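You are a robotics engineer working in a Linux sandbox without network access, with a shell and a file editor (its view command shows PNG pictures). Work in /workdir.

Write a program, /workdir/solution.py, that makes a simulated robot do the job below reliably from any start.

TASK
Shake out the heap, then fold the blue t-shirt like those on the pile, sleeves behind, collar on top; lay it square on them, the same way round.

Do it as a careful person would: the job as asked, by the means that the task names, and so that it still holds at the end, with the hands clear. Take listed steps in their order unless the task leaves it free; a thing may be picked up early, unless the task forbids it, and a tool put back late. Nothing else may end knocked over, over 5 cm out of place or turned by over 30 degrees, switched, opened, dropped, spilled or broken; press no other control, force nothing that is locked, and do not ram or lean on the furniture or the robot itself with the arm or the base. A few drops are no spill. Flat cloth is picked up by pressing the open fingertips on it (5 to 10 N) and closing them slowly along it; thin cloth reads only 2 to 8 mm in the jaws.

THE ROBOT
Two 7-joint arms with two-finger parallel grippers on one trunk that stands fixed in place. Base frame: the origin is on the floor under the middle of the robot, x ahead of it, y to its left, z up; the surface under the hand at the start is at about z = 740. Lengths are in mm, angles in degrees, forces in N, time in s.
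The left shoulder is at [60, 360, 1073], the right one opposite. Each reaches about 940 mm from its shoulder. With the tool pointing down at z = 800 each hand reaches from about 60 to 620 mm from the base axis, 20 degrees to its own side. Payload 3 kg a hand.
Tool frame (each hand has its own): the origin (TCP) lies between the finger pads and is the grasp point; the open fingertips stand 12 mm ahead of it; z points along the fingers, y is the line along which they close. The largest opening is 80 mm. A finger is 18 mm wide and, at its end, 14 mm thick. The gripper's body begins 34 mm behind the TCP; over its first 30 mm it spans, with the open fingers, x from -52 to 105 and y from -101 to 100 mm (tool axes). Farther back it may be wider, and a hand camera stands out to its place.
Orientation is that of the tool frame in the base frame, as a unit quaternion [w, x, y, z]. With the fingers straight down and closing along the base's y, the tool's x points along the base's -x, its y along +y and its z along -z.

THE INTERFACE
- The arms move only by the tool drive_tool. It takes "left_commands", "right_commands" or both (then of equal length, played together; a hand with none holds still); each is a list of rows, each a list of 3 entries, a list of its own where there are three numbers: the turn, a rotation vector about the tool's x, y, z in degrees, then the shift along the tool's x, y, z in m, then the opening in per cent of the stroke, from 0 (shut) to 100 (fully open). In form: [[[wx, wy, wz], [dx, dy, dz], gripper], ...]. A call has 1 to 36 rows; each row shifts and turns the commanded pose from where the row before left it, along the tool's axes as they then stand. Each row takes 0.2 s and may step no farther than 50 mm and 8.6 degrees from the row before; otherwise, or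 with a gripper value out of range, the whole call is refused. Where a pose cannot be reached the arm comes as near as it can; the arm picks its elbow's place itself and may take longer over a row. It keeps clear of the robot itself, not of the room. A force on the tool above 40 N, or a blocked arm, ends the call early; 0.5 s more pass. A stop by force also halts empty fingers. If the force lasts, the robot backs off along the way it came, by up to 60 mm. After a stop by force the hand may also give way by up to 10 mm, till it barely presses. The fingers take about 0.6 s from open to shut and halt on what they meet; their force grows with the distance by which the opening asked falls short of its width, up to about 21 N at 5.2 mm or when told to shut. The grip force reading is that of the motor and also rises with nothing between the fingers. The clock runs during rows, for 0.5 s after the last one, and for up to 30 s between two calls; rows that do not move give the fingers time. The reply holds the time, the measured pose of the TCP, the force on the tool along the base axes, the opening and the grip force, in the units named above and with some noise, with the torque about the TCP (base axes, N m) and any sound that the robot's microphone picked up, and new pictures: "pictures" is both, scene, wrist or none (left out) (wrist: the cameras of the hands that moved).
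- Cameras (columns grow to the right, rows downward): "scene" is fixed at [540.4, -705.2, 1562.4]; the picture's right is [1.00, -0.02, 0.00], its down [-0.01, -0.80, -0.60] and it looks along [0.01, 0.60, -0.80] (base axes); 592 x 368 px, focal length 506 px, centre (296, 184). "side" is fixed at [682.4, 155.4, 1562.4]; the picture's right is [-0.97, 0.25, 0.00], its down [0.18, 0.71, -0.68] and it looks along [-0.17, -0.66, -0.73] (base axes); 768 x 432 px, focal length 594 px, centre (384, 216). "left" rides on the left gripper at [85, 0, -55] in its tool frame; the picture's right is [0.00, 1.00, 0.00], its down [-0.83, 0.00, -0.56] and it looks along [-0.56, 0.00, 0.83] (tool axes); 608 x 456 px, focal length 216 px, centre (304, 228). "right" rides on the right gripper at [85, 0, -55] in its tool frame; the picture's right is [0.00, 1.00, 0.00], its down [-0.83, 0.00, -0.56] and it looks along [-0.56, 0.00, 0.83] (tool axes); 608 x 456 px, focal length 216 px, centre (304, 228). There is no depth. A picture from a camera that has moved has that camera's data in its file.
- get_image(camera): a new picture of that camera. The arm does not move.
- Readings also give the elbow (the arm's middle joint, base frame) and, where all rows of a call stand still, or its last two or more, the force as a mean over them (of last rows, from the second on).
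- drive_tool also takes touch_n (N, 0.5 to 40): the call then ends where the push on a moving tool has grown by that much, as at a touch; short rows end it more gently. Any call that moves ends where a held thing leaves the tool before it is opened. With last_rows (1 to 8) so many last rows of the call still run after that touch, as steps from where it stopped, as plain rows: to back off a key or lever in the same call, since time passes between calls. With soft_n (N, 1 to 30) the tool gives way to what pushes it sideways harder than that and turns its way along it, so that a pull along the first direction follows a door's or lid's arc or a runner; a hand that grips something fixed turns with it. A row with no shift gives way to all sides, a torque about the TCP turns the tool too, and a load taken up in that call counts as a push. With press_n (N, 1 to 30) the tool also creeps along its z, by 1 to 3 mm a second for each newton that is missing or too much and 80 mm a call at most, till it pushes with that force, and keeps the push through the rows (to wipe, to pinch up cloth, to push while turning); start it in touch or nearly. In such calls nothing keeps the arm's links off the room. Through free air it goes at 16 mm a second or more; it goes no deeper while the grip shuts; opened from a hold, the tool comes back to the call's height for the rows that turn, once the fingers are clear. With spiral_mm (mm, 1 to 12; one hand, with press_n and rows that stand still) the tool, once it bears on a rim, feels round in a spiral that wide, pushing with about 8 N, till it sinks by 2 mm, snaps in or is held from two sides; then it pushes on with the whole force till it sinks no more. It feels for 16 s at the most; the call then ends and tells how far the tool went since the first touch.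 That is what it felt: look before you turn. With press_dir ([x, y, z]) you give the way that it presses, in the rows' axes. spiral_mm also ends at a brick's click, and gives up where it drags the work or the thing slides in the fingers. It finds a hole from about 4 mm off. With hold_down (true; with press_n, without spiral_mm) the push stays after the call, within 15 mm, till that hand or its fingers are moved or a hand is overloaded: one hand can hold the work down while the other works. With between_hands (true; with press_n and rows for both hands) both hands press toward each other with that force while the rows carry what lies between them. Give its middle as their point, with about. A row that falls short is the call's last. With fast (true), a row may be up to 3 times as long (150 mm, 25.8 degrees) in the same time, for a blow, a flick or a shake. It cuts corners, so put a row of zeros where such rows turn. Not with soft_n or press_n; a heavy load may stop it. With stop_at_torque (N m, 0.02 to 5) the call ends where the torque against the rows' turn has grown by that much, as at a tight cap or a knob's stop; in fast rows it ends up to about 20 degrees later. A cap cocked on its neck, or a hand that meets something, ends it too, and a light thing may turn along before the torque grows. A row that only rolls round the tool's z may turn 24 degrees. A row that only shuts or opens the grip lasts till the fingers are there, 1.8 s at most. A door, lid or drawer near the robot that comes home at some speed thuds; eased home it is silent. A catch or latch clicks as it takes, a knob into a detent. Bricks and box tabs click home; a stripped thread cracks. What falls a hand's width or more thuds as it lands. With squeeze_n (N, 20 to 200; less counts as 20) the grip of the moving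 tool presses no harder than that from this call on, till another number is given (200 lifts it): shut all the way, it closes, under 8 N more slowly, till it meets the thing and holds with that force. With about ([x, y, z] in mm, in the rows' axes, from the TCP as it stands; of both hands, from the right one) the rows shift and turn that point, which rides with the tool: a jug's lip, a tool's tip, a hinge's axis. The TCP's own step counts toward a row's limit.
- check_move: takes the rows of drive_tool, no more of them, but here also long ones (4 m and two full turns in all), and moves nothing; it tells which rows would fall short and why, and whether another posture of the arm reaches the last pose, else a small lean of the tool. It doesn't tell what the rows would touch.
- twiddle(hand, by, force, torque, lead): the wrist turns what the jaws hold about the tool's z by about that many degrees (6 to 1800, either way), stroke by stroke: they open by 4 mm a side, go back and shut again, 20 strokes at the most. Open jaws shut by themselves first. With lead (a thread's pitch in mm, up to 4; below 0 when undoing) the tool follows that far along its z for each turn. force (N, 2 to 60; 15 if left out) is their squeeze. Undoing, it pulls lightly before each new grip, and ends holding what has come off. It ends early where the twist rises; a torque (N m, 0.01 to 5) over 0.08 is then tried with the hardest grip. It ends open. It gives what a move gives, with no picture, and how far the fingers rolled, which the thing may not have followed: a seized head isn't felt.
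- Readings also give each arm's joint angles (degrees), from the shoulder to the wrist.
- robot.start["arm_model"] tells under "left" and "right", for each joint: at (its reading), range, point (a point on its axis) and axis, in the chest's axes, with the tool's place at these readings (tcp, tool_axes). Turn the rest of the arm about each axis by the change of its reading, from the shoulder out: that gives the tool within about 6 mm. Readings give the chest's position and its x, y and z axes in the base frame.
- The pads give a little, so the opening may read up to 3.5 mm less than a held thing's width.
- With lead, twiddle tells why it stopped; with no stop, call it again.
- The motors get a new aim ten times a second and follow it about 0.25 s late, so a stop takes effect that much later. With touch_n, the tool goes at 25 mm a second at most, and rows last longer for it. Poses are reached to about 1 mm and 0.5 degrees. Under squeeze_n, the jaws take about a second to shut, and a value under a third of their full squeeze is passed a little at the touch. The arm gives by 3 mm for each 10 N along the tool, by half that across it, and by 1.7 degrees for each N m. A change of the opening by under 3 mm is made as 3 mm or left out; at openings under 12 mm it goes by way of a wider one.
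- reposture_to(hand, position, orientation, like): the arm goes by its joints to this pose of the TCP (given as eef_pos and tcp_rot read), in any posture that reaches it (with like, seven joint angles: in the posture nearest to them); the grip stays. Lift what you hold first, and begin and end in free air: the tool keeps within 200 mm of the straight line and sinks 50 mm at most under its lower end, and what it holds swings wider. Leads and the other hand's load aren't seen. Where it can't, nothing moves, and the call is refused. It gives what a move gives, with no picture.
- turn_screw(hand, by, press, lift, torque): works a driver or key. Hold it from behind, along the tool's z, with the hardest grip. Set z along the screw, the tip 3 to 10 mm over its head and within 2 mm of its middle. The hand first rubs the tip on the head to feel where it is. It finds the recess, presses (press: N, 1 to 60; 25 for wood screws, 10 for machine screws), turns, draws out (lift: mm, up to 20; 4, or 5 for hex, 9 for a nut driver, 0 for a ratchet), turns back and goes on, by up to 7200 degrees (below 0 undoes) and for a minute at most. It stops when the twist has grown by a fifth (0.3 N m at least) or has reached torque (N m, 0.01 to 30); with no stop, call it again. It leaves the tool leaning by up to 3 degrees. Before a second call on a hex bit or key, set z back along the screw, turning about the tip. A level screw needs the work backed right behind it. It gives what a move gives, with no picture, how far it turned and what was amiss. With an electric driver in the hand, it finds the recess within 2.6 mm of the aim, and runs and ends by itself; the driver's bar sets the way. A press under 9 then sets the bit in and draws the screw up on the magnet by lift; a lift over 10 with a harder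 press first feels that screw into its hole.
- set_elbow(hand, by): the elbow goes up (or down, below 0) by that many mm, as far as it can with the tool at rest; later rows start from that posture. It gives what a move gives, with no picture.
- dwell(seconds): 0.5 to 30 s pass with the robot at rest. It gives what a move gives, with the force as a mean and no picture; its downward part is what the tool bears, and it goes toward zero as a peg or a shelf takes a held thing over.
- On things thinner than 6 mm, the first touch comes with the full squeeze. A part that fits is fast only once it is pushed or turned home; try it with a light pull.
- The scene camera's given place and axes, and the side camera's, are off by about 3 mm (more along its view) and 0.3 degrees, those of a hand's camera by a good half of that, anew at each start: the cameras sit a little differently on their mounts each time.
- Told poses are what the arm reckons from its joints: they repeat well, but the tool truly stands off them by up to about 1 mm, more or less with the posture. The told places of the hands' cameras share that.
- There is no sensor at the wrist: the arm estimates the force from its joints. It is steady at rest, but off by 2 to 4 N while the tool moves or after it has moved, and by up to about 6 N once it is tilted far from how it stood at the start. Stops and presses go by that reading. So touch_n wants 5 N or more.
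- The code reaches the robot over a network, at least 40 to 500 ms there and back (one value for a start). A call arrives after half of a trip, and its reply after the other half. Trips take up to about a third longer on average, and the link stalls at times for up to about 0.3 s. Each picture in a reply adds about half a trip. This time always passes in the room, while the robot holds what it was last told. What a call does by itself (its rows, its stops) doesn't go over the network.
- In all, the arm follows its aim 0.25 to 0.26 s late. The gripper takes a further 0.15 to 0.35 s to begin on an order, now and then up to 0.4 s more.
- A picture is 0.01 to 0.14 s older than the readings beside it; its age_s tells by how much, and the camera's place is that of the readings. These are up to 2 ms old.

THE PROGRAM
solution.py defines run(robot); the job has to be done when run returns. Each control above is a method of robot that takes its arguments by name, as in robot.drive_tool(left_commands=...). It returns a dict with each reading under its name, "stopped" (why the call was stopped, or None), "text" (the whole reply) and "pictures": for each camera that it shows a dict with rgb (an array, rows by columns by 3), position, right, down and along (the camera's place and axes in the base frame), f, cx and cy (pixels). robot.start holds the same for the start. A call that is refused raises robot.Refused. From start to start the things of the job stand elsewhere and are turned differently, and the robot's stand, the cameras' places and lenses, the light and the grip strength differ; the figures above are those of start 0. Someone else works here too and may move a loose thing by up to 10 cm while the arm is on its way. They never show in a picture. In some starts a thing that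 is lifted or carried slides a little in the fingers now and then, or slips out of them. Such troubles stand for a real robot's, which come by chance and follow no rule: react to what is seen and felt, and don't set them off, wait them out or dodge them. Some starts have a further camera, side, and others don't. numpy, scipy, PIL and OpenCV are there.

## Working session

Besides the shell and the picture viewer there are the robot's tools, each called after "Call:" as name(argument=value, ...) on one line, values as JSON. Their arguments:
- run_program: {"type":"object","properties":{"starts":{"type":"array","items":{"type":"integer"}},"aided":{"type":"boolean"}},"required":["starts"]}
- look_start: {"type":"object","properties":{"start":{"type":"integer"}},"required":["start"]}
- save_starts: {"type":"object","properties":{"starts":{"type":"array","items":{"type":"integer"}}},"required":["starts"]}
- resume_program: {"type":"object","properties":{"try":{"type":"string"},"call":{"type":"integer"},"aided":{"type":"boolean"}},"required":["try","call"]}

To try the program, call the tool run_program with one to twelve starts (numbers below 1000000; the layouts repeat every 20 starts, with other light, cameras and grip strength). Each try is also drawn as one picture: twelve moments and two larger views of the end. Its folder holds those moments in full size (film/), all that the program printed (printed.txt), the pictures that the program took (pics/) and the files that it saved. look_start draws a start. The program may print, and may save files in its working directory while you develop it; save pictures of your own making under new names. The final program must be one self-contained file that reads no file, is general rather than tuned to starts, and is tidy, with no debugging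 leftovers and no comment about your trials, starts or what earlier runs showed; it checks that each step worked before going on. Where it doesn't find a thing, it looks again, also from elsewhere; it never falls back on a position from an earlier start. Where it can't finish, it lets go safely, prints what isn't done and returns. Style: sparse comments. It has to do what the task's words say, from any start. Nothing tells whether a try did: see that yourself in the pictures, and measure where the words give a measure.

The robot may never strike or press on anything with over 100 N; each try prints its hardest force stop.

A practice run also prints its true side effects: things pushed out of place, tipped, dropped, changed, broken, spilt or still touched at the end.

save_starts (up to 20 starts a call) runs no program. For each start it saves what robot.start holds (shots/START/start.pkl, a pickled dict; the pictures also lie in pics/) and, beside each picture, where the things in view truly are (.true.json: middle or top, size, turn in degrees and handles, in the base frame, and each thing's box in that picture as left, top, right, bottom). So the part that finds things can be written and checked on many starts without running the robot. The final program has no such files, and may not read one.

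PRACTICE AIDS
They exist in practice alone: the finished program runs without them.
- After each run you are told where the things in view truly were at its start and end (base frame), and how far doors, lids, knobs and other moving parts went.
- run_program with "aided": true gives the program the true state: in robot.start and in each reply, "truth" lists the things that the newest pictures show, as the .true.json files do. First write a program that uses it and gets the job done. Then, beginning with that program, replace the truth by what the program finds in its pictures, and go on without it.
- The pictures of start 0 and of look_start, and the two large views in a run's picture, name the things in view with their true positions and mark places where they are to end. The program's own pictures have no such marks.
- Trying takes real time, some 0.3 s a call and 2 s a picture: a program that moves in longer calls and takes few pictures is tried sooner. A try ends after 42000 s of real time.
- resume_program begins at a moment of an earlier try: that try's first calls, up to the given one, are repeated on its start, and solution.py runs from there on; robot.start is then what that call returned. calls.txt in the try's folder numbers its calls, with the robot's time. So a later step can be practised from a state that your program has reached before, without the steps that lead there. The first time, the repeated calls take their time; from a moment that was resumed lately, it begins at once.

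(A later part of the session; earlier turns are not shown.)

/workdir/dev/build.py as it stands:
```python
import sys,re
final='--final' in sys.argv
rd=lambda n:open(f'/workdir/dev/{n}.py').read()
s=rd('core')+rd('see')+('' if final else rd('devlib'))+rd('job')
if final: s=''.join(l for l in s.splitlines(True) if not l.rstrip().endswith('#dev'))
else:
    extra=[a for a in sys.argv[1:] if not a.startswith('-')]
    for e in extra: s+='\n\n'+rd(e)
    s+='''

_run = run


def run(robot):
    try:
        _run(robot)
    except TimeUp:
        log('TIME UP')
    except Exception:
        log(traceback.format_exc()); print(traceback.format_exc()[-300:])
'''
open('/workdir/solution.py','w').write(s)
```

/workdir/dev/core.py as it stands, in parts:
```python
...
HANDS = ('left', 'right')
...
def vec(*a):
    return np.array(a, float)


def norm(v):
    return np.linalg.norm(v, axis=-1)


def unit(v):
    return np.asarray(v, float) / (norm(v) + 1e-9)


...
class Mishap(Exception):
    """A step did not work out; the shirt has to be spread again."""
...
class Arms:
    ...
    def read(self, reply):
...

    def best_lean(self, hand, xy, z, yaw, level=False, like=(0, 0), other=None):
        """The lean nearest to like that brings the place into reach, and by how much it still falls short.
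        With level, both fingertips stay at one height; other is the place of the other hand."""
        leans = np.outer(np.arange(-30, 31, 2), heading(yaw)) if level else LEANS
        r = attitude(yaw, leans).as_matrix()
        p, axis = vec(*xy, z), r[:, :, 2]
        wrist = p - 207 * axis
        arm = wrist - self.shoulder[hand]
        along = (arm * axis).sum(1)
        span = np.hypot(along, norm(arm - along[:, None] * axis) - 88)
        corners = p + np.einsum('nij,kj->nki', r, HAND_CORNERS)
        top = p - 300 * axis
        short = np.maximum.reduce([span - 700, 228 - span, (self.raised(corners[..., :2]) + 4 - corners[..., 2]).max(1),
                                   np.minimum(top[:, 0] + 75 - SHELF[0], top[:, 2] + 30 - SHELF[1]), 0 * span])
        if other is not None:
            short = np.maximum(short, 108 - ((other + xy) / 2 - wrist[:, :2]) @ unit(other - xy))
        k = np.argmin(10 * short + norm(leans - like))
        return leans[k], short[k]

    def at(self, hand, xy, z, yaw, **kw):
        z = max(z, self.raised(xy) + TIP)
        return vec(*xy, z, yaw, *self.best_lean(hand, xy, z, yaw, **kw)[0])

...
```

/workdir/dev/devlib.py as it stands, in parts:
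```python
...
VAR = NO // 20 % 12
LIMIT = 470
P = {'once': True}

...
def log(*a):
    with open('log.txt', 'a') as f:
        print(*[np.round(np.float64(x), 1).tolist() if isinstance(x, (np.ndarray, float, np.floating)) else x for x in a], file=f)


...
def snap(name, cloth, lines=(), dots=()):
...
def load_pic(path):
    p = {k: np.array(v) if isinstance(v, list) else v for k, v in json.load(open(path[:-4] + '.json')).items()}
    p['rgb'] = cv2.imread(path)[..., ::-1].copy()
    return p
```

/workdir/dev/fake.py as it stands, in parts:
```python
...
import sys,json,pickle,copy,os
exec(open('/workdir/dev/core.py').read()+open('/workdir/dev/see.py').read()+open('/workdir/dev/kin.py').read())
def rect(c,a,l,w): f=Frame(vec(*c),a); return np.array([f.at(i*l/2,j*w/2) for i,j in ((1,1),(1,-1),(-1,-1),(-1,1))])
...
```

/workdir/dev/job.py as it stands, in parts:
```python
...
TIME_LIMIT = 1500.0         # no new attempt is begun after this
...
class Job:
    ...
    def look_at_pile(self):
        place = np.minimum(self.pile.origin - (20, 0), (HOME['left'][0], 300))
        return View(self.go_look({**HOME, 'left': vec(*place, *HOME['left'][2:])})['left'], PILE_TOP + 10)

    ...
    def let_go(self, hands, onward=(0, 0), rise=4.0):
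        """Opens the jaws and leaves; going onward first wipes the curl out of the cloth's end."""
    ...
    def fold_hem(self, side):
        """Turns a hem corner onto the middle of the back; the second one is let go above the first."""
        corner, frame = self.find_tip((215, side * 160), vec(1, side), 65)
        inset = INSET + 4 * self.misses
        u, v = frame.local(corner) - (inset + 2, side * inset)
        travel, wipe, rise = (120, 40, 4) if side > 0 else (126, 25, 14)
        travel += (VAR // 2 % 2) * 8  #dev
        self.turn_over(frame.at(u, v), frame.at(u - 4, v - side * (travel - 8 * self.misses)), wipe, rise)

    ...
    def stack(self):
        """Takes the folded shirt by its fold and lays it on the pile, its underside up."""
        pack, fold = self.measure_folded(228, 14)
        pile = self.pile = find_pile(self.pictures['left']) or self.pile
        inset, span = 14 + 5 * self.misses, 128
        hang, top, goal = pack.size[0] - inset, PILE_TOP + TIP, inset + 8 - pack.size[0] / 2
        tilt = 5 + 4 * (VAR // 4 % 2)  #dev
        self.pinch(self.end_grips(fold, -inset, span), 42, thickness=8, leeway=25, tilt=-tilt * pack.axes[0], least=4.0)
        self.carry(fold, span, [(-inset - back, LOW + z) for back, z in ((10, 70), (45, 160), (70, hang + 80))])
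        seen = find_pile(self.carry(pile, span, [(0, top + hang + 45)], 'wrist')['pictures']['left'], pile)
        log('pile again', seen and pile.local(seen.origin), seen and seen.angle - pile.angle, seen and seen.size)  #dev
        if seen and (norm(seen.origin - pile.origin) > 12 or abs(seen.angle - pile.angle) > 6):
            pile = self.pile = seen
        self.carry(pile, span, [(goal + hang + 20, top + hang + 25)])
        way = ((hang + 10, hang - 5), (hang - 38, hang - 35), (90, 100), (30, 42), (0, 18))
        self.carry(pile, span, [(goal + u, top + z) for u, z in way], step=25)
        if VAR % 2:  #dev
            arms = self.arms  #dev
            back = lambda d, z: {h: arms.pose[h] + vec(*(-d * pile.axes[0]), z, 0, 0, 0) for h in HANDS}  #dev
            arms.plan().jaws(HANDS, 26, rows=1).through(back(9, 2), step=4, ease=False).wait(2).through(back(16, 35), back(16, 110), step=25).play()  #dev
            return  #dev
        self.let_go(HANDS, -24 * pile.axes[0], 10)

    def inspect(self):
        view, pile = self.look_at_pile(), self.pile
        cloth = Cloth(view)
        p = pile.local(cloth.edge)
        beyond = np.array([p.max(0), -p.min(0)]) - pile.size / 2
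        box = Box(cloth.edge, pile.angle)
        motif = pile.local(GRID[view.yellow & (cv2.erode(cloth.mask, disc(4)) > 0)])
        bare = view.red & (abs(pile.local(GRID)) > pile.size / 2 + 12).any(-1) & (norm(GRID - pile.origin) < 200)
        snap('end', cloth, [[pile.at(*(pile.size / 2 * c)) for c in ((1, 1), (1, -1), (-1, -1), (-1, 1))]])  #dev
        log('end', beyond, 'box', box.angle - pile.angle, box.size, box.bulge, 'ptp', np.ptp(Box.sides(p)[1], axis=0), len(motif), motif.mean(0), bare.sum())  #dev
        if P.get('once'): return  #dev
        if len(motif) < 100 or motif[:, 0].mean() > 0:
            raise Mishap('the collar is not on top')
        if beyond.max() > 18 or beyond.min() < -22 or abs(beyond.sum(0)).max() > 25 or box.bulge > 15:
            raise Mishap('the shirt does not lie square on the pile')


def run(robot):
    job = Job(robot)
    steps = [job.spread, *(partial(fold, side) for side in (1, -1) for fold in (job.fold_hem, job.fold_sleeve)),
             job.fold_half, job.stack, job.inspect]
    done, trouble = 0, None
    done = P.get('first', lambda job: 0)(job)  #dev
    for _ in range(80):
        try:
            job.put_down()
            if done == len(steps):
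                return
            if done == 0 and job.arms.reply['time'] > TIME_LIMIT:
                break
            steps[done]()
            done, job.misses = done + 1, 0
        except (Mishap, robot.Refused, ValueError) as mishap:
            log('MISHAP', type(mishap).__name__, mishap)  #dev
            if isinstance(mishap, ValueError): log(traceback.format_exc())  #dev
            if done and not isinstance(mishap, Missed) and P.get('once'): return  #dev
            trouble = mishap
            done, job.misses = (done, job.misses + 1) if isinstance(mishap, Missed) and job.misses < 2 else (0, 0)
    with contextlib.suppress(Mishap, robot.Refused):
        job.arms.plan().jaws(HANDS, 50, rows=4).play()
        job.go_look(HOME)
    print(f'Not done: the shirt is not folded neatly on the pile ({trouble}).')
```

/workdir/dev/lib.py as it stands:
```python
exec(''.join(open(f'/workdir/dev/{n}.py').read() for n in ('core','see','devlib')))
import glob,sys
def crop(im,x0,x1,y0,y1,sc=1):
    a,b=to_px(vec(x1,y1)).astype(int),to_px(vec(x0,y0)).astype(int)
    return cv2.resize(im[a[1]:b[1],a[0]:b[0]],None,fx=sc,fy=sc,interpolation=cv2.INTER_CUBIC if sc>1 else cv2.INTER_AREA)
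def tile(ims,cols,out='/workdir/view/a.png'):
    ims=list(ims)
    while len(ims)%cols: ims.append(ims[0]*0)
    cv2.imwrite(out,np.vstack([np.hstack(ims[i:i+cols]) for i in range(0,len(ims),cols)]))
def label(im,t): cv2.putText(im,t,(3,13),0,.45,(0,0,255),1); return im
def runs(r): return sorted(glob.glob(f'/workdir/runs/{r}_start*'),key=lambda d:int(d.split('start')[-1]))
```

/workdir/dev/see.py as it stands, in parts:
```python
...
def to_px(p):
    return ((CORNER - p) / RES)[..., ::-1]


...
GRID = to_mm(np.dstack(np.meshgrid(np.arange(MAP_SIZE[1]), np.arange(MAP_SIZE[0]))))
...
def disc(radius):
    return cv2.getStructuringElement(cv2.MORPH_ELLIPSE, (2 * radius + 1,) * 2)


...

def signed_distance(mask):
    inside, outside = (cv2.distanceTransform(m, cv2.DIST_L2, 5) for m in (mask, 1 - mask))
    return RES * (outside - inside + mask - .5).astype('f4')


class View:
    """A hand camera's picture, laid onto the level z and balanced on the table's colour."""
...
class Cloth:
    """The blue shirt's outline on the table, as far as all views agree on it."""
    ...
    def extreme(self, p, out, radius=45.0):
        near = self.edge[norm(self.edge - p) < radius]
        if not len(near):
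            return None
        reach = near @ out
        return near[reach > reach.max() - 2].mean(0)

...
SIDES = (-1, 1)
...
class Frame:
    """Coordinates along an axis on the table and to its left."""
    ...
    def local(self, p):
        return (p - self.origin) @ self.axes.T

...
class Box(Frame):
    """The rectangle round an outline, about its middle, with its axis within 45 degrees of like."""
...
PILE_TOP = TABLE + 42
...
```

View /workdir/view/a.png

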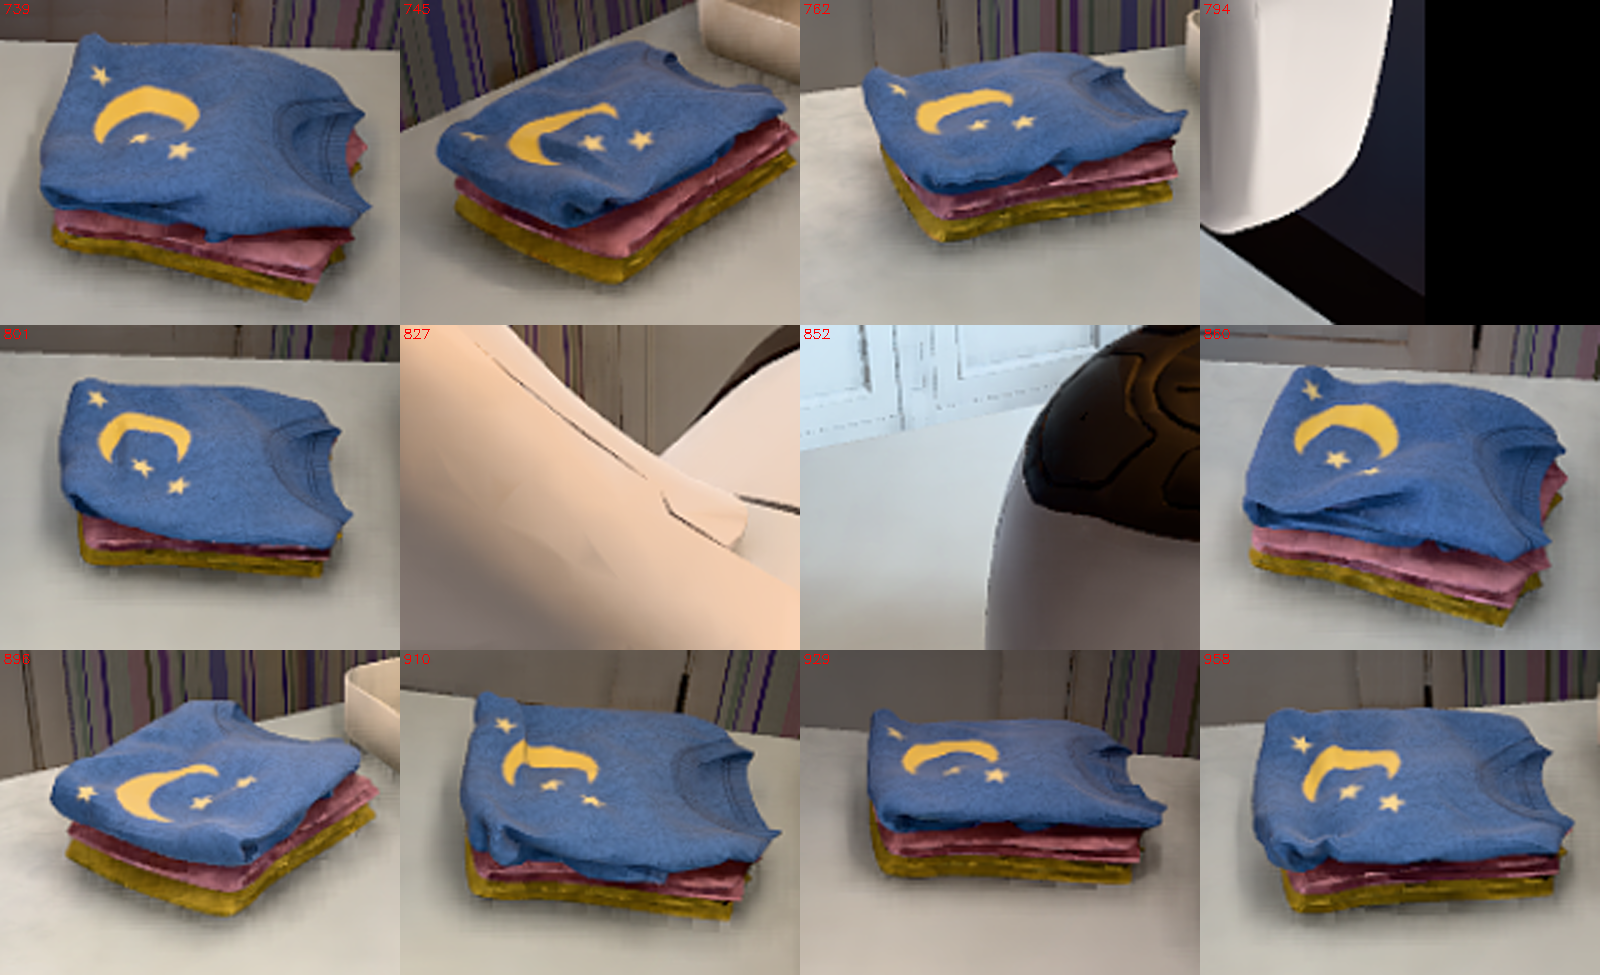

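```bash
cd /workdir; cat > dev/t_collar.py <<'E'
exec(open('/workdir/dev/lib.py').read())
import re
ims=[]
for d in [d for r in sys.argv[1:] for d in runs(r)]:
    L=open(d+'/log.txt').read()
    if '\nend' not in L or not L.strip().split('\n')[-1].startswith('end'): continue
    m=re.findall(r'pile (\[.*?\]) (\S+) (\[.*?\])',L)[-1]
    pile=Frame(vec(*eval(m[0])),float(m[1])); pile.size=vec(*eval(m[2]))
    T=[eval(l.strip()[9:]) for l in L.split('\n') if 'truth' in l]
    view=View(load_pic(sorted(glob.glob(d+'/pics/*left.png'))[-1]),PILE_TOP+10); cloth=Cloth(view)
    box=Box(cloth.edge,pile.angle)
    inner=(cv2.erode(cloth.mask,disc(4))>0)&(pile.local(GRID)[...,0]>20)
    seams=cv2.morphologyEx(cv2.GaussianBlur(view.light,(0,0),1.2),cv2.MORPH_BLACKHAT,disc(9))[inner]
    pts=GRID[inner][seams>np.percentile(seams,85)]
    q=box.local(pts)
    c=(np.percentile(q[:,1],5)+np.percentile(q[:,1],95))/2
    p=box.local(cloth.edge)
    tips=[cloth.extreme(box.at(box.size[0]/2+5,s*54),unit(vec(1,-s*.3)@box.axes),40) for s in SIDES]
    t=box.local(np.mean(tips,0)) if all(x is not None for x in tips) else None
    print(d[-12:],'true box',box.local(vec(*T[-1][1][:2])).round(),'true pile',pile.local(vec(*T[-1][1][:2])).round(),'seam',q.mean(0).round(),round(c),'tips',None if t is None else (t.round(),round(norm(tips[0]-tips[1]))),'top',T[-1][-1])
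    im=view.rgb[...,::-1].copy()
    for x in pts: im[tuple(to_px(x).round().astype(int)[::-1])]=(0,0,255)
    for x in tips:
        if x is not None: cv2.circle(im,tuple(to_px(x).round().astype(int).tolist()),2,(0,255,0),-1)
    cv2.circle(im,tuple(to_px(vec(*T[-1][1][:2])).round().astype(int).tolist()),2,(0,255,255),-1)
    o=pile.origin.round(-1); ims.append(label(crop(im,o[0]-150,o[0]+150,o[1]-140,o[1]+140,1.6),d[-3:]))
tile(ims,7)
E
python3 dev/t_collar.py 014 012 011
```

```text
014_start739 true box [109.  -9.] true pile [97. 15.] seam [91. -4.] -6 tips (array([116.,  -7.]), 94) top 826
014_start745 true box [106.  -0.] true pile [96. -3.] seam [88. -3.] 1 tips (array([112.,   2.]), 92) top 823
014_start762 true box [113.  -6.] true pile [105.   5.] seam [94. -8.] -7 tips (array([116.,  -4.]), 83) top 824
014_start794 true box [104.  -4.] true pile [105.  -1.] seam [80. -3.] -4 tips (array([107.,   4.]), 83) top 819
014_start801 true box [108.   5.] true pile [ 97. -10.] seam [90.  2.] 2 tips (array([112.,  -4.]), 84) top 823
014_start827 true box [105. -11.] true pile [99. -6.] seam [ 85. -12.] -6 tips (array([111.,  -1.]), 84) top 822
014_start852 true box [104.  13.] true pile [97. 22.] seam [74. 23.] 19 tips (array([108.,   4.]), 90) top 823
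014_start860 true box [105.  -2.] true pile [94.  8.] seam [87.  1.] 1 tips (array([107.,   7.]), 87) top 830
014_start896 true box [107.   9.] true pile [105.  14.] seam [78.  8.] 18 tips (array([111.,  12.]), 90) top 821
014_start910 true box [108.  -0.] true pile [105.   5.] seam [82.  6.] 14 tips (array([112.,  -4.]), 78) top 823
014_start929 true box [101.  -1.] true pile [99.  1.] seam [89.  0.] -2 tips (array([112.,  -1.]), 86) top 821
014_start958 true box [110. -10.] true pile [ 98. -13.] seam [ 88. -15.] -11 tips (array([110.,  -0.]), 76) top 823
011_start249 true box [98. -2.] true pile [98.  6.] seam [82. -6.] -2 tips (array([104.,  -6.]), 85) top 823
011_start272 true box [92. 14.] true pile [91. 15.] seam [70.  8.] -11 tips (array([104.,  -3.]), 63) top 824
011_start314 true box [99. 12.] true pile [92. 10.] seam [ 66. -38.] -10 tips (array([105.,   7.]), 89) top 822
011_start338 true box [102.  -0.] true pile [93.  6.] seam [81.  7.] 0 tips (array([103.,   0.]), 73) top 817
011_start370 true box [108.  -9.] true pile [103.  -3.] seam [77.  3.] 13 tips (array([105.,   3.]), 70) top 829
011_start407 true box [98. -4.] true pile [93. -6.] seam [68. 28.] 23 tips (array([101.,   8.]), 70) top 822
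011_start436 true box [99. -7.] true pile [97. -1.] seam [75. 28.] 19 tips (array([102.,   5.]), 74) top 822
011_start462 true box [106. -25.] true pile [108. -11.] seam [ 83. -15.] -19 tips (array([108.,  -0.]), 52) top 820
```

View /workdir/view/a.png

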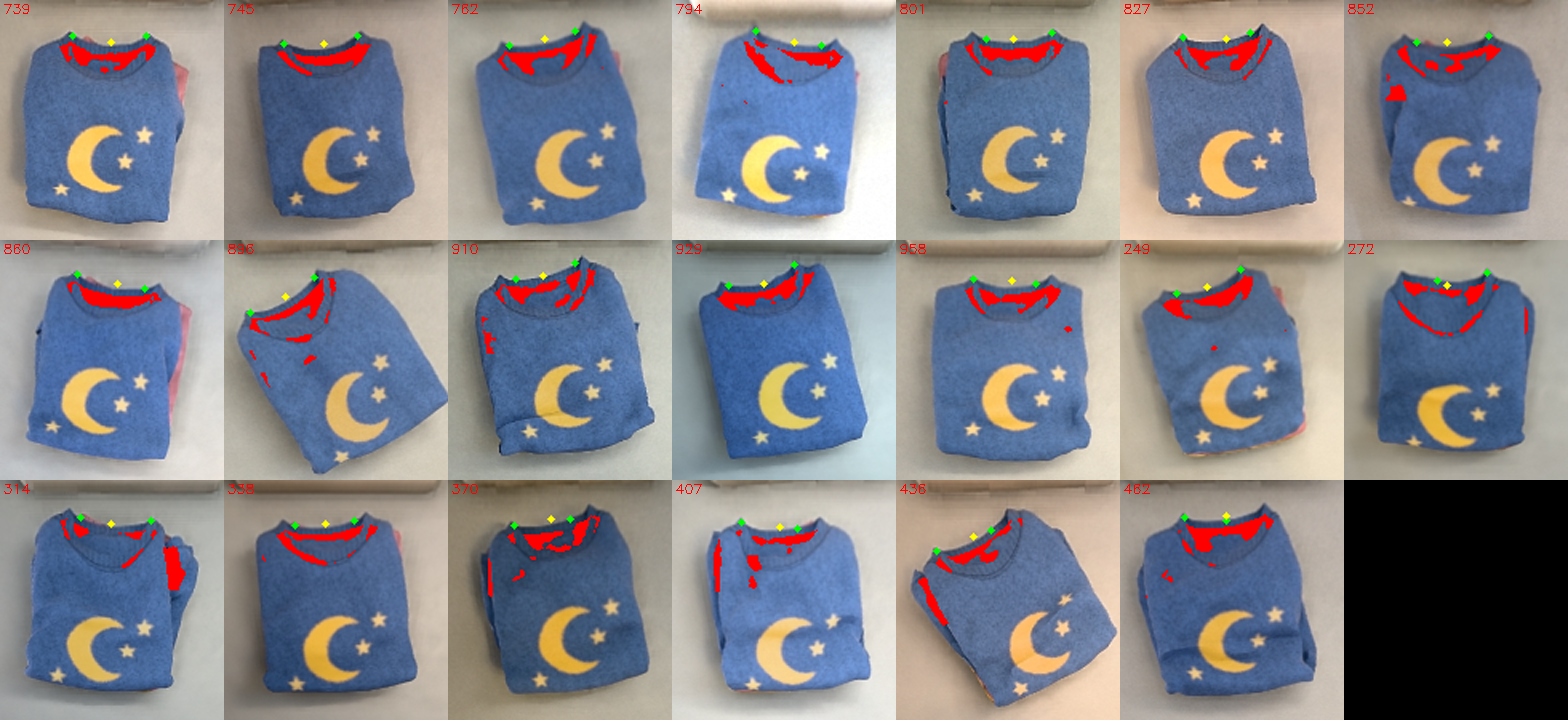

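```bash
cd /workdir; cat > dev/t_collar.py <<'E'
exec(open('/workdir/dev/lib.py').read())
import re
def collar_offset(p):
    v = np.arange(-110, 111)
    end = np.array([p[abs(p[:, 1] - x) < 2, 0].max(initial=0) for x in v])
    peaks = np.interp(v, v, end) - np.maximum(np.interp(v - 14, v, end), np.interp(v + 14, v, end))
    middles = np.arange(-45, 46)
    score = np.max([np.interp(middles - w, v, peaks) + np.interp(middles + w, v, peaks) for w in range(48, 57)],0)
    return middles[np.argmax(score)], score.max()
def notch(edge):
    hull=cv2.convexHull(edge.astype('f4'))[:,0]
    a,b=hull,np.roll(hull,1,0)
    k=np.argmax((a+b)[:,0]/2+np.minimum(norm(a-b),100)*.5)
    return (a[k]+b[k])/2, norm(a[k]-b[k])
for d in [d for r in sys.argv[1:] for d in runs(r)]:
    L=open(d+'/log.txt').read()
    if '\nend' not in L or not L.strip().split('\n')[-1].startswith('end'): continue
    m=re.findall(r'pile (\[.*?\]) (\S+) (\[.*?\])',L)[-1]
    pile=Frame(vec(*eval(m[0])),float(m[1])); pile.size=vec(*eval(m[2]))
    T=[eval(l.strip()[9:]) for l in L.split('\n') if 'truth' in l]
    view=View(load_pic(sorted(glob.glob(d+'/pics/*left.png'))[-1]),PILE_TOP+10); cloth=Cloth(view)
    box=Box(cloth.edge,pile.angle)
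    p=box.local(cloth.edge)
    n=notch(p)
    print(d[-12:],'true box',box.local(vec(*T[-1][1][:2])).round(),'peaks',np.round(collar_offset(p)),'hull',n[0].round(),round(n[1]))
E
python3 dev/t_collar.py 014 012 011
```

```text
014_start739 true box [109.  -9.] peaks [-9. 16.] hull [117.  -8.] 98
014_start745 true box [106.  -0.] peaks [ 2. 10.] hull [113.   3.] 101
014_start762 true box [113.  -6.] peaks [-7. 16.] hull [120.  -7.] 105
014_start794 true box [104.  -4.] peaks [-4. 16.] hull [111.  -4.] 103
014_start801 true box [108.   5.] peaks [ 4. 16.] hull [116.   5.] 102
014_start827 true box [105. -11.] peaks [-9. 16.] hull [115.  -8.] 101
014_start852 true box [104.  13.] peaks [12. 15.] hull [111.  14.] 108
014_start860 true box [105.  -2.] peaks [-1. 12.] hull [111.  -3.] 103
014_start896 true box [107.   9.] peaks [ 8. 15.] hull [114.   7.] 102
014_start910 true box [108.  -0.] peaks [ 0. 16.] hull [117.   1.] 105
014_start929 true box [101.  -1.] peaks [ 1. 16.] hull [115.   2.] 96
014_start958 true box [110. -10.] peaks [-10.  14.] hull [114.  -8.] 98
011_start249 true box [98. -2.] peaks [-3. 11.] hull [107.   2.] 101
011_start272 true box [92. 14.] peaks [16. 12.] hull [107.  19.] 106
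011_start314 true box [99. 12.] peaks [12. 15.] hull [108.  14.] 105
011_start338 true box [102.  -0.] peaks [-1. 14.] hull [109.  -0.] 102
011_start370 true box [108.  -9.] peaks [-9. 14.] hull [110.  -9.] 100
011_start407 true box [98. -4.] peaks [-5. 12.] hull [105.  -4.] 98
011_start436 true box [99. -7.] peaks [-8. 13.] hull [106. -10.] 105
011_start462 true box [106. -25.] peaks [-23.  18.] hull [113. -24.] 101
```

```bash
cd /workdir; cp dev/job.py dev/job_014.py; python3 - <<'E'
import re
def sub(path,a,b):
    s=open(path).read(); assert s.count(a)==1,(a,s.count(a)); open(path,'w').write(s.replace(a,b))
J='/workdir/dev/job.py'; C='/workdir/dev/core.py'; S='/workdir/dev/see.py'
sub(J,"""(120, 40, 4) if side > 0 else (126, 25, 14)
        travel += (VAR // 2 % 2) * 8  #dev
""","""(126, 40, 4) if side > 0 else (132, 25, 14)
""")
sub(J,"""inset + 8 - pack.size[0] / 2
        tilt = 5 + 4 * (VAR // 4 % 2)  #dev
""","""inset + 12 - pack.size[0] / 2
""")
sub(J,"tilt=-tilt * pack.axes[0]","tilt=-7 * pack.axes[0]")
s=open(J).read()
a=s.index("        if VAR % 2:  #dev"); b=s.index("        self.let_go(HANDS, -24 * pile.axes[0], 10)")
s=s[:a]+s[b:]
a=s.index("    def inspect(self):"); b=s.index("def run(robot):")
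s=s[:a]+'''    def inspect(self):
        """Checks the shirt on the pile, with a margin while there is ample time to fold it again."""
        view, pile = self.look_at_pile(), self.pile
        cloth = Cloth(view)
        box, p = Box(cloth.edge, pile.angle), pile.local(cloth.edge)
        beyond = np.array([p.max(0), -p.min(0)]) - pile.size / 2
        neck, neck_width = neckline(box.local(cloth.edge))
        motif = pile.local(GRID[view.yellow & (cv2.erode(cloth.mask, disc(4)) > 0)])
        pile_moved = (view.red & (cloth.distance < 30) & (abs(pile.local(GRID)) > pile.size / 2 + 12).any(-1)).sum() > 150
        faults = (beyond.max() / 18, -beyond.min() / 25, abs(box.size - pile.size).max() / 25, box.bulge / 15,
                  abs(box.angle - pile.angle) / 9, abs(neck[1]) / 24)
        snap('end', cloth, [[pile.at(*(pile.size / 2 * c)) for c in ((1, 1), (1, -1), (-1, -1), (-1, 1))]])  #dev
        log('end', beyond, 'box', box.angle - pile.angle, box.size, box.bulge, 'neck', neck, neck_width, len(motif), motif.mean(0), pile_moved, 100 * np.array(faults))  #dev
        if P.get('once'): return  #dev
        if len(motif) < 100 or motif[:, 0].mean() > 0 or not 80 < neck_width < 130:
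            raise Mishap('the collar is not on top')
        if pile_moved or max(faults) > (.85 if self.arms.reply['time'] < TIME_LIMIT / 2 else 1):
            raise Mishap('the shirt does not lie square on the pile')


'''+s[b:]
open(J,'w').write(s)
sub(C,"level=False, like=(0, 0), other=None):\n        \"\"\"The lean nearest to like that","level=False, other=None):\n        \"\"\"The least lean that")
sub(C,"norm(leans - like)","norm(leans)")
sub(S,'''def signed_distance(mask):''','''def neckline(edge):
    """The middle and the width of the gap between the two peaks that an outline has at its far end."""
    hull = cv2.convexHull(edge.astype('f4'))[:, 0]
    middles, widths = (hull + np.roll(hull, 1, 0)) / 2, norm(hull - np.roll(hull, 1, 0))
    k = np.argmax(middles[:, 0] + np.minimum(widths, 100) / 2)
    return middles[k], widths[k]


def signed_distance(mask):''')
sub('/workdir/dev/devlib.py',"LIMIT = 470\nP = {'once': True}","LIMIT = 1000\nP = {}")
E
grep -n 'like=' dev/job.py dev/core.py; python3 dev/build.py; python3 dev/fake.py 3; tail -5 /tmp/fake/log.txt; grep -c MISHAP /tmp/fake/log.txt; grep MISHAP /tmp/fake/log.txt | head -3
```

```text
dev/core.py:137:                                                      orientation=self.reply[h + '_tcp_rot'], like=like))
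time 1002.300000000002 state 32
  #366 [992.0 real 20] n=15 l [450, 0, 1230, -90, 0, 0] err [0, 0, 0] gap 6 j3 5 F [0, 0, 0]  
  #367 [994.3 real 20] n=8 l [450, 0, 1230, -90, 0, 0] err [0, 0, 0] gap 6 j3 5 F [0, 0, 0] {'fast': True} 
  #368 [997.2 real 20] n=11 l [450, 0, 1260, -90, 0, 0] err [0, 0, 0] gap 6 j3 5 F [0, 0, 0] | r [400, -300, 1180, 0, 0, 0] err [0, 0, 0] gap 50.0 j3 -0 F [0, 0, 0]  
  #369 [1002.3 real 20] n=22 l [600, -170, 794, -90, 0, 0] err [0, 0, 0] gap 6 j3 5 F [0, 0, 0] | r [400, -500, 1180, 0, 0, 0] err [0, 0, 0] gap 50.0 j3 -0 F [0, 0, 0]  
TIME UP
22
MISHAP Mishap the shirt does not lie square on the pile
MISHAP Mishap the pile is not in view
MISHAP Mishap the pile is not in view
```

```bash
cd /workdir; grep '^end' /tmp/fake/log.txt | head -2; python3 - <<'E'
exec(open('/workdir/dev/lib.py').read())
import re
for d in runs('014')+runs('011'):
    L=open(d+'/log.txt').read()
    if '\nend' not in L or not L.strip().split('\n')[-1].startswith('end'): continue
    m=re.findall(r'pile (\[.*?\]) (\S+) (\[.*?\])',L)[-1]
    pile=Frame(vec(*eval(m[0])),float(m[1])); pile.size=vec(*eval(m[2]))
    view=View(load_pic(sorted(glob.glob(d+'/pics/*left.png'))[-1]),PILE_TOP+10); cloth=Cloth(view)
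    box, p = Box(cloth.edge, pile.angle), pile.local(cloth.edge)
    beyond = np.array([p.max(0), -p.min(0)]) - pile.size / 2
    neck, w = neckline(box.local(cloth.edge))
    moved=(view.red & (cloth.distance < 30) & (abs(pile.local(GRID)) > pile.size / 2 + 12).any(-1)).sum()
    faults = (beyond.max() / 18, -beyond.min() / 25, abs(box.size - pile.size).max() / 25, box.bulge / 15, abs(box.angle - pile.angle) / 9, abs(neck[1]) / 24)
    print(d[-12:],np.round(faults,2),round(w),moved, 'REDO' if max(faults)>.85 else '')
E
```

```text
end [[-8.1, 2.1], [-1.8, 2.0]] box -0.0 [222.2, 190.3] 1.1 neck [110.7, 45.2] 96.1 326 [-59.1, 2.7] False [11.5, 32.3, 39.8, 7.6, 0.4, 188.5]
014_start739 [0.96 0.11 0.25 0.66 0.86 0.34] 98 0 REDO
014_start745 [0.58 0.3  0.54 0.22 0.33 0.13] 101 0 
014_start762 [0.7  0.01 0.5  0.36 0.5  0.29] 105 0 
014_start794 [0.2  0.16 0.26 0.14 0.01 0.16] 103 0 
014_start801 [0.81 0.34 0.39 0.36 0.5  0.2 ] 102 0 
014_start827 [0.28 0.18 0.04 0.29 0.2  0.32] 101 0 
014_start852 [0.42 0.29 0.32 0.63 0.54 0.56] 108 0 
014_start860 [0.39 0.57 0.6  0.25 0.17 0.11] 103 0 
014_start896 [0.23 0.03 0.26 0.15 0.25 0.3 ] 102 0 
014_start910 [ 0.42 -0.1   0.28  0.43  0.24  0.04] 105 0 
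014_start929 [0.25 0.18 0.51 0.19 0.08 0.09] 96 0 
014_start958 [0.77 0.35 0.15 0.26 0.15 0.34] 98 0 
011_start249 [0.05 0.23 0.53 0.5  0.36 0.09] 101 0 
011_start272 [0.1  0.24 0.25 0.32 0.13 0.78] 106 0 
011_start314 [0.59 0.54 0.41 0.65 0.15 0.57] 105 0 
011_start338 [0.21 0.59 0.43 0.47 0.2  0.01] 102 0 
011_start370 [0.26 0.28 0.34 0.27 0.27 0.37] 100 0 
011_start407 [0.34 0.42 0.34 0.16 0.2  0.18] 98 0 
011_start436 [0.41 0.32 0.13 0.51 0.48 0.4 ] 105 0 
011_start462 [ 0.92 -0.05  0.32  0.28  0.49  0.99] 101 0 REDO
```

Call:
run_program(starts=[1003,1024,1046,1068,1091,1113,1135,1157,1160,1185,1209,1239], aided=false)

```text
start 1003: the program ran to its end; ended at 306 s after 95 calls; force stops 0; side effects: none; picture: runs/015_start1003/film.png
truly, at the start (base frame, mm): blue t-shirt middle [647.0, -259.0, 772.0], its own corners (two of the hem, then the upper outer ends) [[726.0, -255.0, 741.0], [654.0, -264.0, 741.0], [598.0, -161.0, 741.0], [702.0, -336.0, 741.0]], the middle of its top edge [563.0, -237.0, 745.0], 21% lying open; folded pink t-shirt middle [589.0, 163.0, 771.0], turned -88.0 degrees; folded yellow t-shirt middle [592.0, 164.0, 750.0], turned -89.0 degrees; washing basket middle [896.0, 141.0, 770.0], turned -92.0 degrees
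truly, at the end (base frame, mm): blue t-shirt middle [567.0, 165.0, 797.0], its own corners (two of the hem, then the upper outer ends) [[653.0, 260.0, 789.0], [651.0, 130.0, 786.0], [568.0, 180.0, 795.0], [573.0, 124.0, 814.0]], the middle of its top edge [692.0, 176.0, 783.0], 29% lying open; folded pink t-shirt middle [589.0, 163.0, 771.0], turned -88.0 degrees; folded yellow t-shirt middle [592.0, 164.0, 750.0], turned -89.0 degrees

start 1024: the program ran to its end; ended at 274 s after 88 calls; force stops 0; side effects: none; picture: runs/015_start1024/film.png
truly, at the start (base frame, mm): blue t-shirt middle [650.0, -313.0, 775.0], its own corners (two of the hem, then the upper outer ends) [[643.0, -357.0, 741.0], [623.0, -307.0, 742.0], [640.0, -197.0, 741.0], [708.0, -353.0, 741.0]], the middle of its top edge [651.0, -283.0, 796.0], 18% lying open; folded pink t-shirt middle [597.0, 127.0, 771.0], turned -85.0 degrees; folded yellow t-shirt middle [601.0, 131.0, 750.0], turned -86.0 degrees; washing basket middle [879.0, 92.0, 770.0], turned -87.0 degrees
truly, at the end (base frame, mm): blue t-shirt middle [578.0, 129.0, 798.0], its own corners (two of the hem, then the upper outer ends) [[642.0, 165.0, 786.0], [667.0, 122.0, 786.0], [581.0, 161.0, 798.0], [610.0, 84.0, 806.0]], the middle of its top edge [706.0, 125.0, 783.0], 28% lying open; folded pink t-shirt middle [597.0, 127.0, 771.0], turned -85.0 degrees; folded yellow t-shirt middle [601.0, 131.0, 750.0], turned -86.0 degrees; washing basket middle [879.0, 92.0, 770.0], turned -87.0 degrees

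start 1046: the program ran to its end; ended at 603 s after 200 calls; force stops 0; side effects: none; picture: runs/015_start1046/film.png
truly, at the start (base frame, mm): blue t-shirt middle [650.0, -287.0, 775.0], its own corners (two of the hem, then the upper outer ends) [[657.0, -243.0, 741.0], [677.0, -293.0, 742.0], [659.0, -403.0, 741.0], [592.0, -247.0, 741.0]], the middle of its top edge [649.0, -317.0, 796.0], 19% lying open; folded pink t-shirt middle [598.0, 113.0, 771.0], turned -100.0 degrees; folded yellow t-shirt middle [599.0, 107.0, 750.0], turned -101.0 degrees
truly, at the end (base frame, mm): blue t-shirt middle [577.0, 118.0, 797.0], its own corners (two of the hem, then the upper outer ends) [[677.0, 118.0, 788.0], [665.0, 97.0, 792.0], [577.0, 138.0, 786.0], [585.0, 74.0, 810.0]], the middle of its top edge [696.0, 100.0, 783.0], 26% lying open; folded pink t-shirt middle [598.0, 114.0, 771.0], turned -100.0 degrees; folded yellow t-shirt middle [599.0, 107.0, 750.0], turned -101.0 degrees; washing basket middle [889.0, 110.0, 770.0], turned -83.0 degrees

start 1068: the program ran to its end; ended at 274 s after 83 calls; force stops 0; side effects: none; picture: runs/015_start1068/film.png
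truly, at the start (base frame, mm): blue t-shirt middle [650.0, -313.0, 775.0], its own corners (two of the hem, then the upper outer ends) [[643.0, -357.0, 741.0], [623.0, -307.0, 742.0], [640.0, -197.0, 741.0], [708.0, -353.0, 741.0]], the middle of its top edge [651.0, -283.0, 796.0], 18% lying open; folded pink t-shirt middle [628.0, 79.0, 771.0], turned -82.0 degrees; folded yellow t-shirt middle [632.0, 85.0, 750.0], turned -83.0 degrees; washing basket middle [891.0, 92.0, 770.0], turned -90.0 degrees
truly, at the end (base frame, mm): blue t-shirt middle [605.0, 75.0, 796.0], its own corners (two of the hem, then the upper outer ends) [[693.0, 104.0, 797.0], [682.0, 22.0, 794.0], [627.0, 119.0, 796.0], [631.0, 39.0, 800.0]], the middle of its top edge [725.0, 104.0, 783.0], 28% lying open; folded pink t-shirt middle [628.0, 79.0, 771.0], turned -82.0 degrees; folded yellow t-shirt middle [632.0, 85.0, 750.0], turned -83.0 degrees; washing basket middle [891.0, 92.0, 770.0], turned -90.0 degrees

start 1091: the program ran to its end; ended at 376 s after 105 calls; force stops 0; side effects: none; picture: runs/015_start1091/film.png
truly, at the start (base frame, mm): blue t-shirt middle [653.0, -291.0, 772.0], its own corners (two of the hem, then the upper outer ends) [[574.0, -295.0, 741.0], [646.0, -286.0, 741.0], [702.0, -389.0, 741.0], [598.0, -214.0, 741.0]], the middle of its top edge [737.0, -313.0, 745.0], 20% lying open; folded pink t-shirt middle [599.0, 76.0, 771.0], turned -78.0 degrees; folded yellow t-shirt middle [602.0, 83.0, 750.0], turned -79.0 degrees; washing basket middle [896.0, 84.0, 770.0], turned -90.0 degrees
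truly, at the end (base frame, mm): blue t-shirt middle [578.0, 72.0, 798.0], its own corners (two of the hem, then the upper outer ends) [[635.0, 149.0, 788.0], [655.0, 50.0, 791.0], [587.0, 87.0, 797.0], [597.0, 68.0, 808.0]], the middle of its top edge [699.0, 116.0, 783.0], 29% lying open; folded pink t-shirt middle [599.0, 76.0, 771.0], turned -78.0 degrees; folded yellow t-shirt middle [602.0, 83.0, 750.0], turned -79.0 degrees

start 1113: the program ran to its end; ended at 289 s after 92 calls; force stops 0; side effects: none; picture: runs/015_start1113/film.png
truly, at the start (base frame, mm): blue t-shirt middle [647.0, -309.0, 772.0], its own corners (two of the hem, then the upper outer ends) [[726.0, -305.0, 741.0], [654.0, -314.0, 741.0], [598.0, -211.0, 741.0], [702.0, -386.0, 741.0]], the middle of its top edge [563.0, -287.0, 745.0], 21% lying open; folded pink t-shirt middle [624.0, 120.0, 771.0], turned -114.0 degrees; folded yellow t-shirt middle [624.0, 124.0, 750.0], turned -115.0 degrees; washing basket middle [908.0, 80.0, 770.0], turned -90.0 degrees
truly, at the end (base frame, mm): blue t-shirt middle [604.0, 135.0, 799.0], its own corners (two of the hem, then the upper outer ends) [[658.0, 116.0, 791.0], [654.0, 81.0, 783.0], [622.0, 156.0, 800.0], [617.0, 88.0, 811.0]], the middle of its top edge [716.0, 70.0, 783.0], 28% lying open; folded pink t-shirt middle [624.0, 120.0, 771.0], turned -114.0 degrees; folded yellow t-shirt middle [624.0, 124.0, 750.0], turned -115.0 degrees; washing basket middle [908.0, 80.0, 770.0], turned -90.0 degrees

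start 1135: the program ran to its end; ended at 465 s after 151 calls; force stops 0; side effects: none; picture: runs/015_start1135/film.png
truly, at the start (base frame, mm): blue t-shirt middle [650.0, -263.0, 775.0], its own corners (two of the hem, then the upper outer ends) [[643.0, -307.0, 741.0], [623.0, -257.0, 742.0], [640.0, -147.0, 741.0], [708.0, -303.0, 741.0]], the middle of its top edge [651.0, -233.0, 796.0], 18% lying open; folded pink t-shirt middle [624.0, 167.0, 771.0], turned -112.0 degrees; folded yellow t-shirt middle [624.0, 169.0, 750.0], turned -113.0 degrees
truly, at the end (base frame, mm): blue t-shirt middle [612.0, 172.0, 798.0], its own corners (two of the hem, then the upper outer ends) [[717.0, 175.0, 786.0], [676.0, 132.0, 797.0], [641.0, 186.0, 804.0], [613.0, 135.0, 801.0]], the middle of its top edge [723.0, 128.0, 783.0], 28% lying open; folded pink t-shirt middle [624.0, 167.0, 771.0], turned -112.0 degrees; folded yellow t-shirt middle [624.0, 169.0, 750.0], turned -113.0 degrees; washing basket middle [904.0, 167.0, 770.0], turned -88.0 degrees

start 1157: the program ran to its end; ended at 519 s after 164 calls; force stops 0; side effects: none; picture: runs/015_start1157/film.png
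truly, at the start (base frame, mm): blue t-shirt middle [650.0, -287.0, 775.0], its own corners (two of the hem, then the upper outer ends) [[657.0, -243.0, 741.0], [677.0, -293.0, 742.0], [659.0, -403.0, 741.0], [592.0, -247.0, 741.0]], the middle of its top edge [649.0, -317.0, 796.0], 19% lying open; folded pink t-shirt middle [599.0, 133.0, 771.0], turned -107.0 degrees; folded yellow t-shirt middle [600.0, 132.0, 750.0], turned -108.0 degrees
truly, at the end (base frame, mm): blue t-shirt middle [582.0, 133.0, 797.0], its own corners (two of the hem, then the upper outer ends) [[674.0, 135.0, 791.0], [648.0, 90.0, 790.0], [645.0, 131.0, 798.0], [604.0, 75.0, 810.0]], the middle of its top edge [692.0, 104.0, 783.0], 26% lying open; folded pink t-shirt middle [599.0, 133.0, 771.0], turned -107.0 degrees; folded yellow t-shirt middle [600.0, 132.0, 750.0], turned -108.0 degrees

start 1160: the program ran to its end; ended at 464 s after 145 calls; force stops 0; side effects: none; picture: runs/015_start1160/film.png
truly, at the start (base frame, mm): blue t-shirt middle [653.0, -291.0, 772.0], its own corners (two of the hem, then the upper outer ends) [[574.0, -295.0, 741.0], [646.0, -286.0, 741.0], [702.0, -389.0, 741.0], [598.0, -214.0, 741.0]], the middle of its top edge [737.0, -313.0, 745.0], 20% lying open; folded pink t-shirt middle [602.0, 95.0, 771.0], turned -100.0 degrees; folded yellow t-shirt middle [604.0, 89.0, 750.0], turned -101.0 degrees
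truly, at the end (base frame, mm): blue t-shirt middle [584.0, 93.0, 799.0], its own corners (two of the hem, then the upper outer ends) [[657.0, 123.0, 790.0], [640.0, 54.0, 790.0], [645.0, 55.0, 806.0], [607.0, 100.0, 799.0]], the middle of its top edge [711.0, 94.0, 783.0], 27% lying open; folded pink t-shirt middle [602.0, 95.0, 771.0], turned -100.0 degrees; folded yellow t-shirt middle [604.0, 89.0, 750.0], turned -101.0 degrees; washing basket middle [883.0, 101.0, 770.0], turned -95.0 degrees

start 1185: the program ran to its end; ended at 470 s after 135 calls; force stops 0; side effects: none; picture: runs/015_start1185/film.png
truly, at the start (base frame, mm): blue t-shirt middle [653.0, -291.0, 772.0], its own corners (two of the hem, then the upper outer ends) [[574.0, -296.0, 741.0], [646.0, -287.0, 741.0], [702.0, -389.0, 741.0], [598.0, -214.0, 741.0]], the middle of its top edge [737.0, -313.0, 745.0], 20% lying open; folded pink t-shirt middle [601.0, 89.0, 771.0], turned -81.0 degrees; folded yellow t-shirt middle [604.0, 96.0, 750.0], turned -82.0 degrees
truly, at the end (base frame, mm): blue t-shirt middle [586.0, 85.0, 797.0], its own corners (two of the hem, then the upper outer ends) [[670.0, 136.0, 790.0], [668.0, 59.0, 784.0], [595.0, 91.0, 794.0], [617.0, 52.0, 808.0]], the middle of its top edge [709.0, 107.0, 783.0], 29% lying open; folded pink t-shirt middle [601.0, 89.0, 771.0], turned -81.0 degrees; folded yellow t-shirt middle [604.0, 96.0, 750.0], turned -82.0 degrees

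start 1209: the program ran to its end; ended at 552 s after 173 calls; force stops 0; side effects: none; picture: runs/015_start1209/film.png
truly, at the start (base frame, mm): blue t-shirt middle [653.0, -291.0, 772.0], its own corners (two of the hem, then the upper outer ends) [[574.0, -295.0, 741.0], [646.0, -286.0, 741.0], [702.0, -389.0, 741.0], [598.0, -214.0, 741.0]], the middle of its top edge [737.0, -313.0, 745.0], 20% lying open; folded pink t-shirt middle [617.0, 133.0, 771.0], turned -79.0 degrees; folded yellow t-shirt middle [620.0, 140.0, 750.0], turned -80.0 degrees
truly, at the end (base frame, mm): blue t-shirt middle [594.0, 125.0, 799.0], its own corners (two of the hem, then the upper outer ends) [[691.0, 167.0, 791.0], [665.0, 126.0, 802.0], [587.0, 146.0, 797.0], [630.0, 92.0, 815.0]], the middle of its top edge [714.0, 158.0, 783.0], 26% lying open; folded pink t-shirt middle [617.0, 133.0, 771.0], turned -79.0 degrees; folded yellow t-shirt middle [620.0, 140.0, 750.0], turned -80.0 degrees; washing basket middle [892.0, 116.0, 770.0], turned -91.0 degrees

start 1239: the program ran to its end; ended at 323 s after 105 calls; force stops 0; side effects: none; picture: runs/015_start1239/film.png
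truly, at the start (base frame, mm): blue t-shirt middle [653.0, -191.0, 772.0], its own corners (two of the hem, then the upper outer ends) [[574.0, -196.0, 741.0], [646.0, -187.0, 741.0], [702.0, -289.0, 741.0], [598.0, -114.0, 741.0]], the middle of its top edge [737.0, -213.0, 745.0], 20% lying open; folded pink t-shirt middle [613.0, 211.0, 771.0], turned -100.0 degrees; folded yellow t-shirt middle [615.0, 205.0, 750.0], turned -101.0 degrees
truly, at the end (base frame, mm): blue t-shirt middle [597.0, 212.0, 798.0], its own corners (two of the hem, then the upper outer ends) [[688.0, 266.0, 792.0], [652.0, 178.0, 795.0], [654.0, 224.0, 802.0], [623.0, 218.0, 801.0]], the middle of its top edge [713.0, 189.0, 783.0], 26% lying open; folded pink t-shirt middle [613.0, 211.0, 771.0], turned -100.0 degrees; folded yellow t-shirt middle [615.0, 205.0, 750.0], turned -101.0 degrees
```

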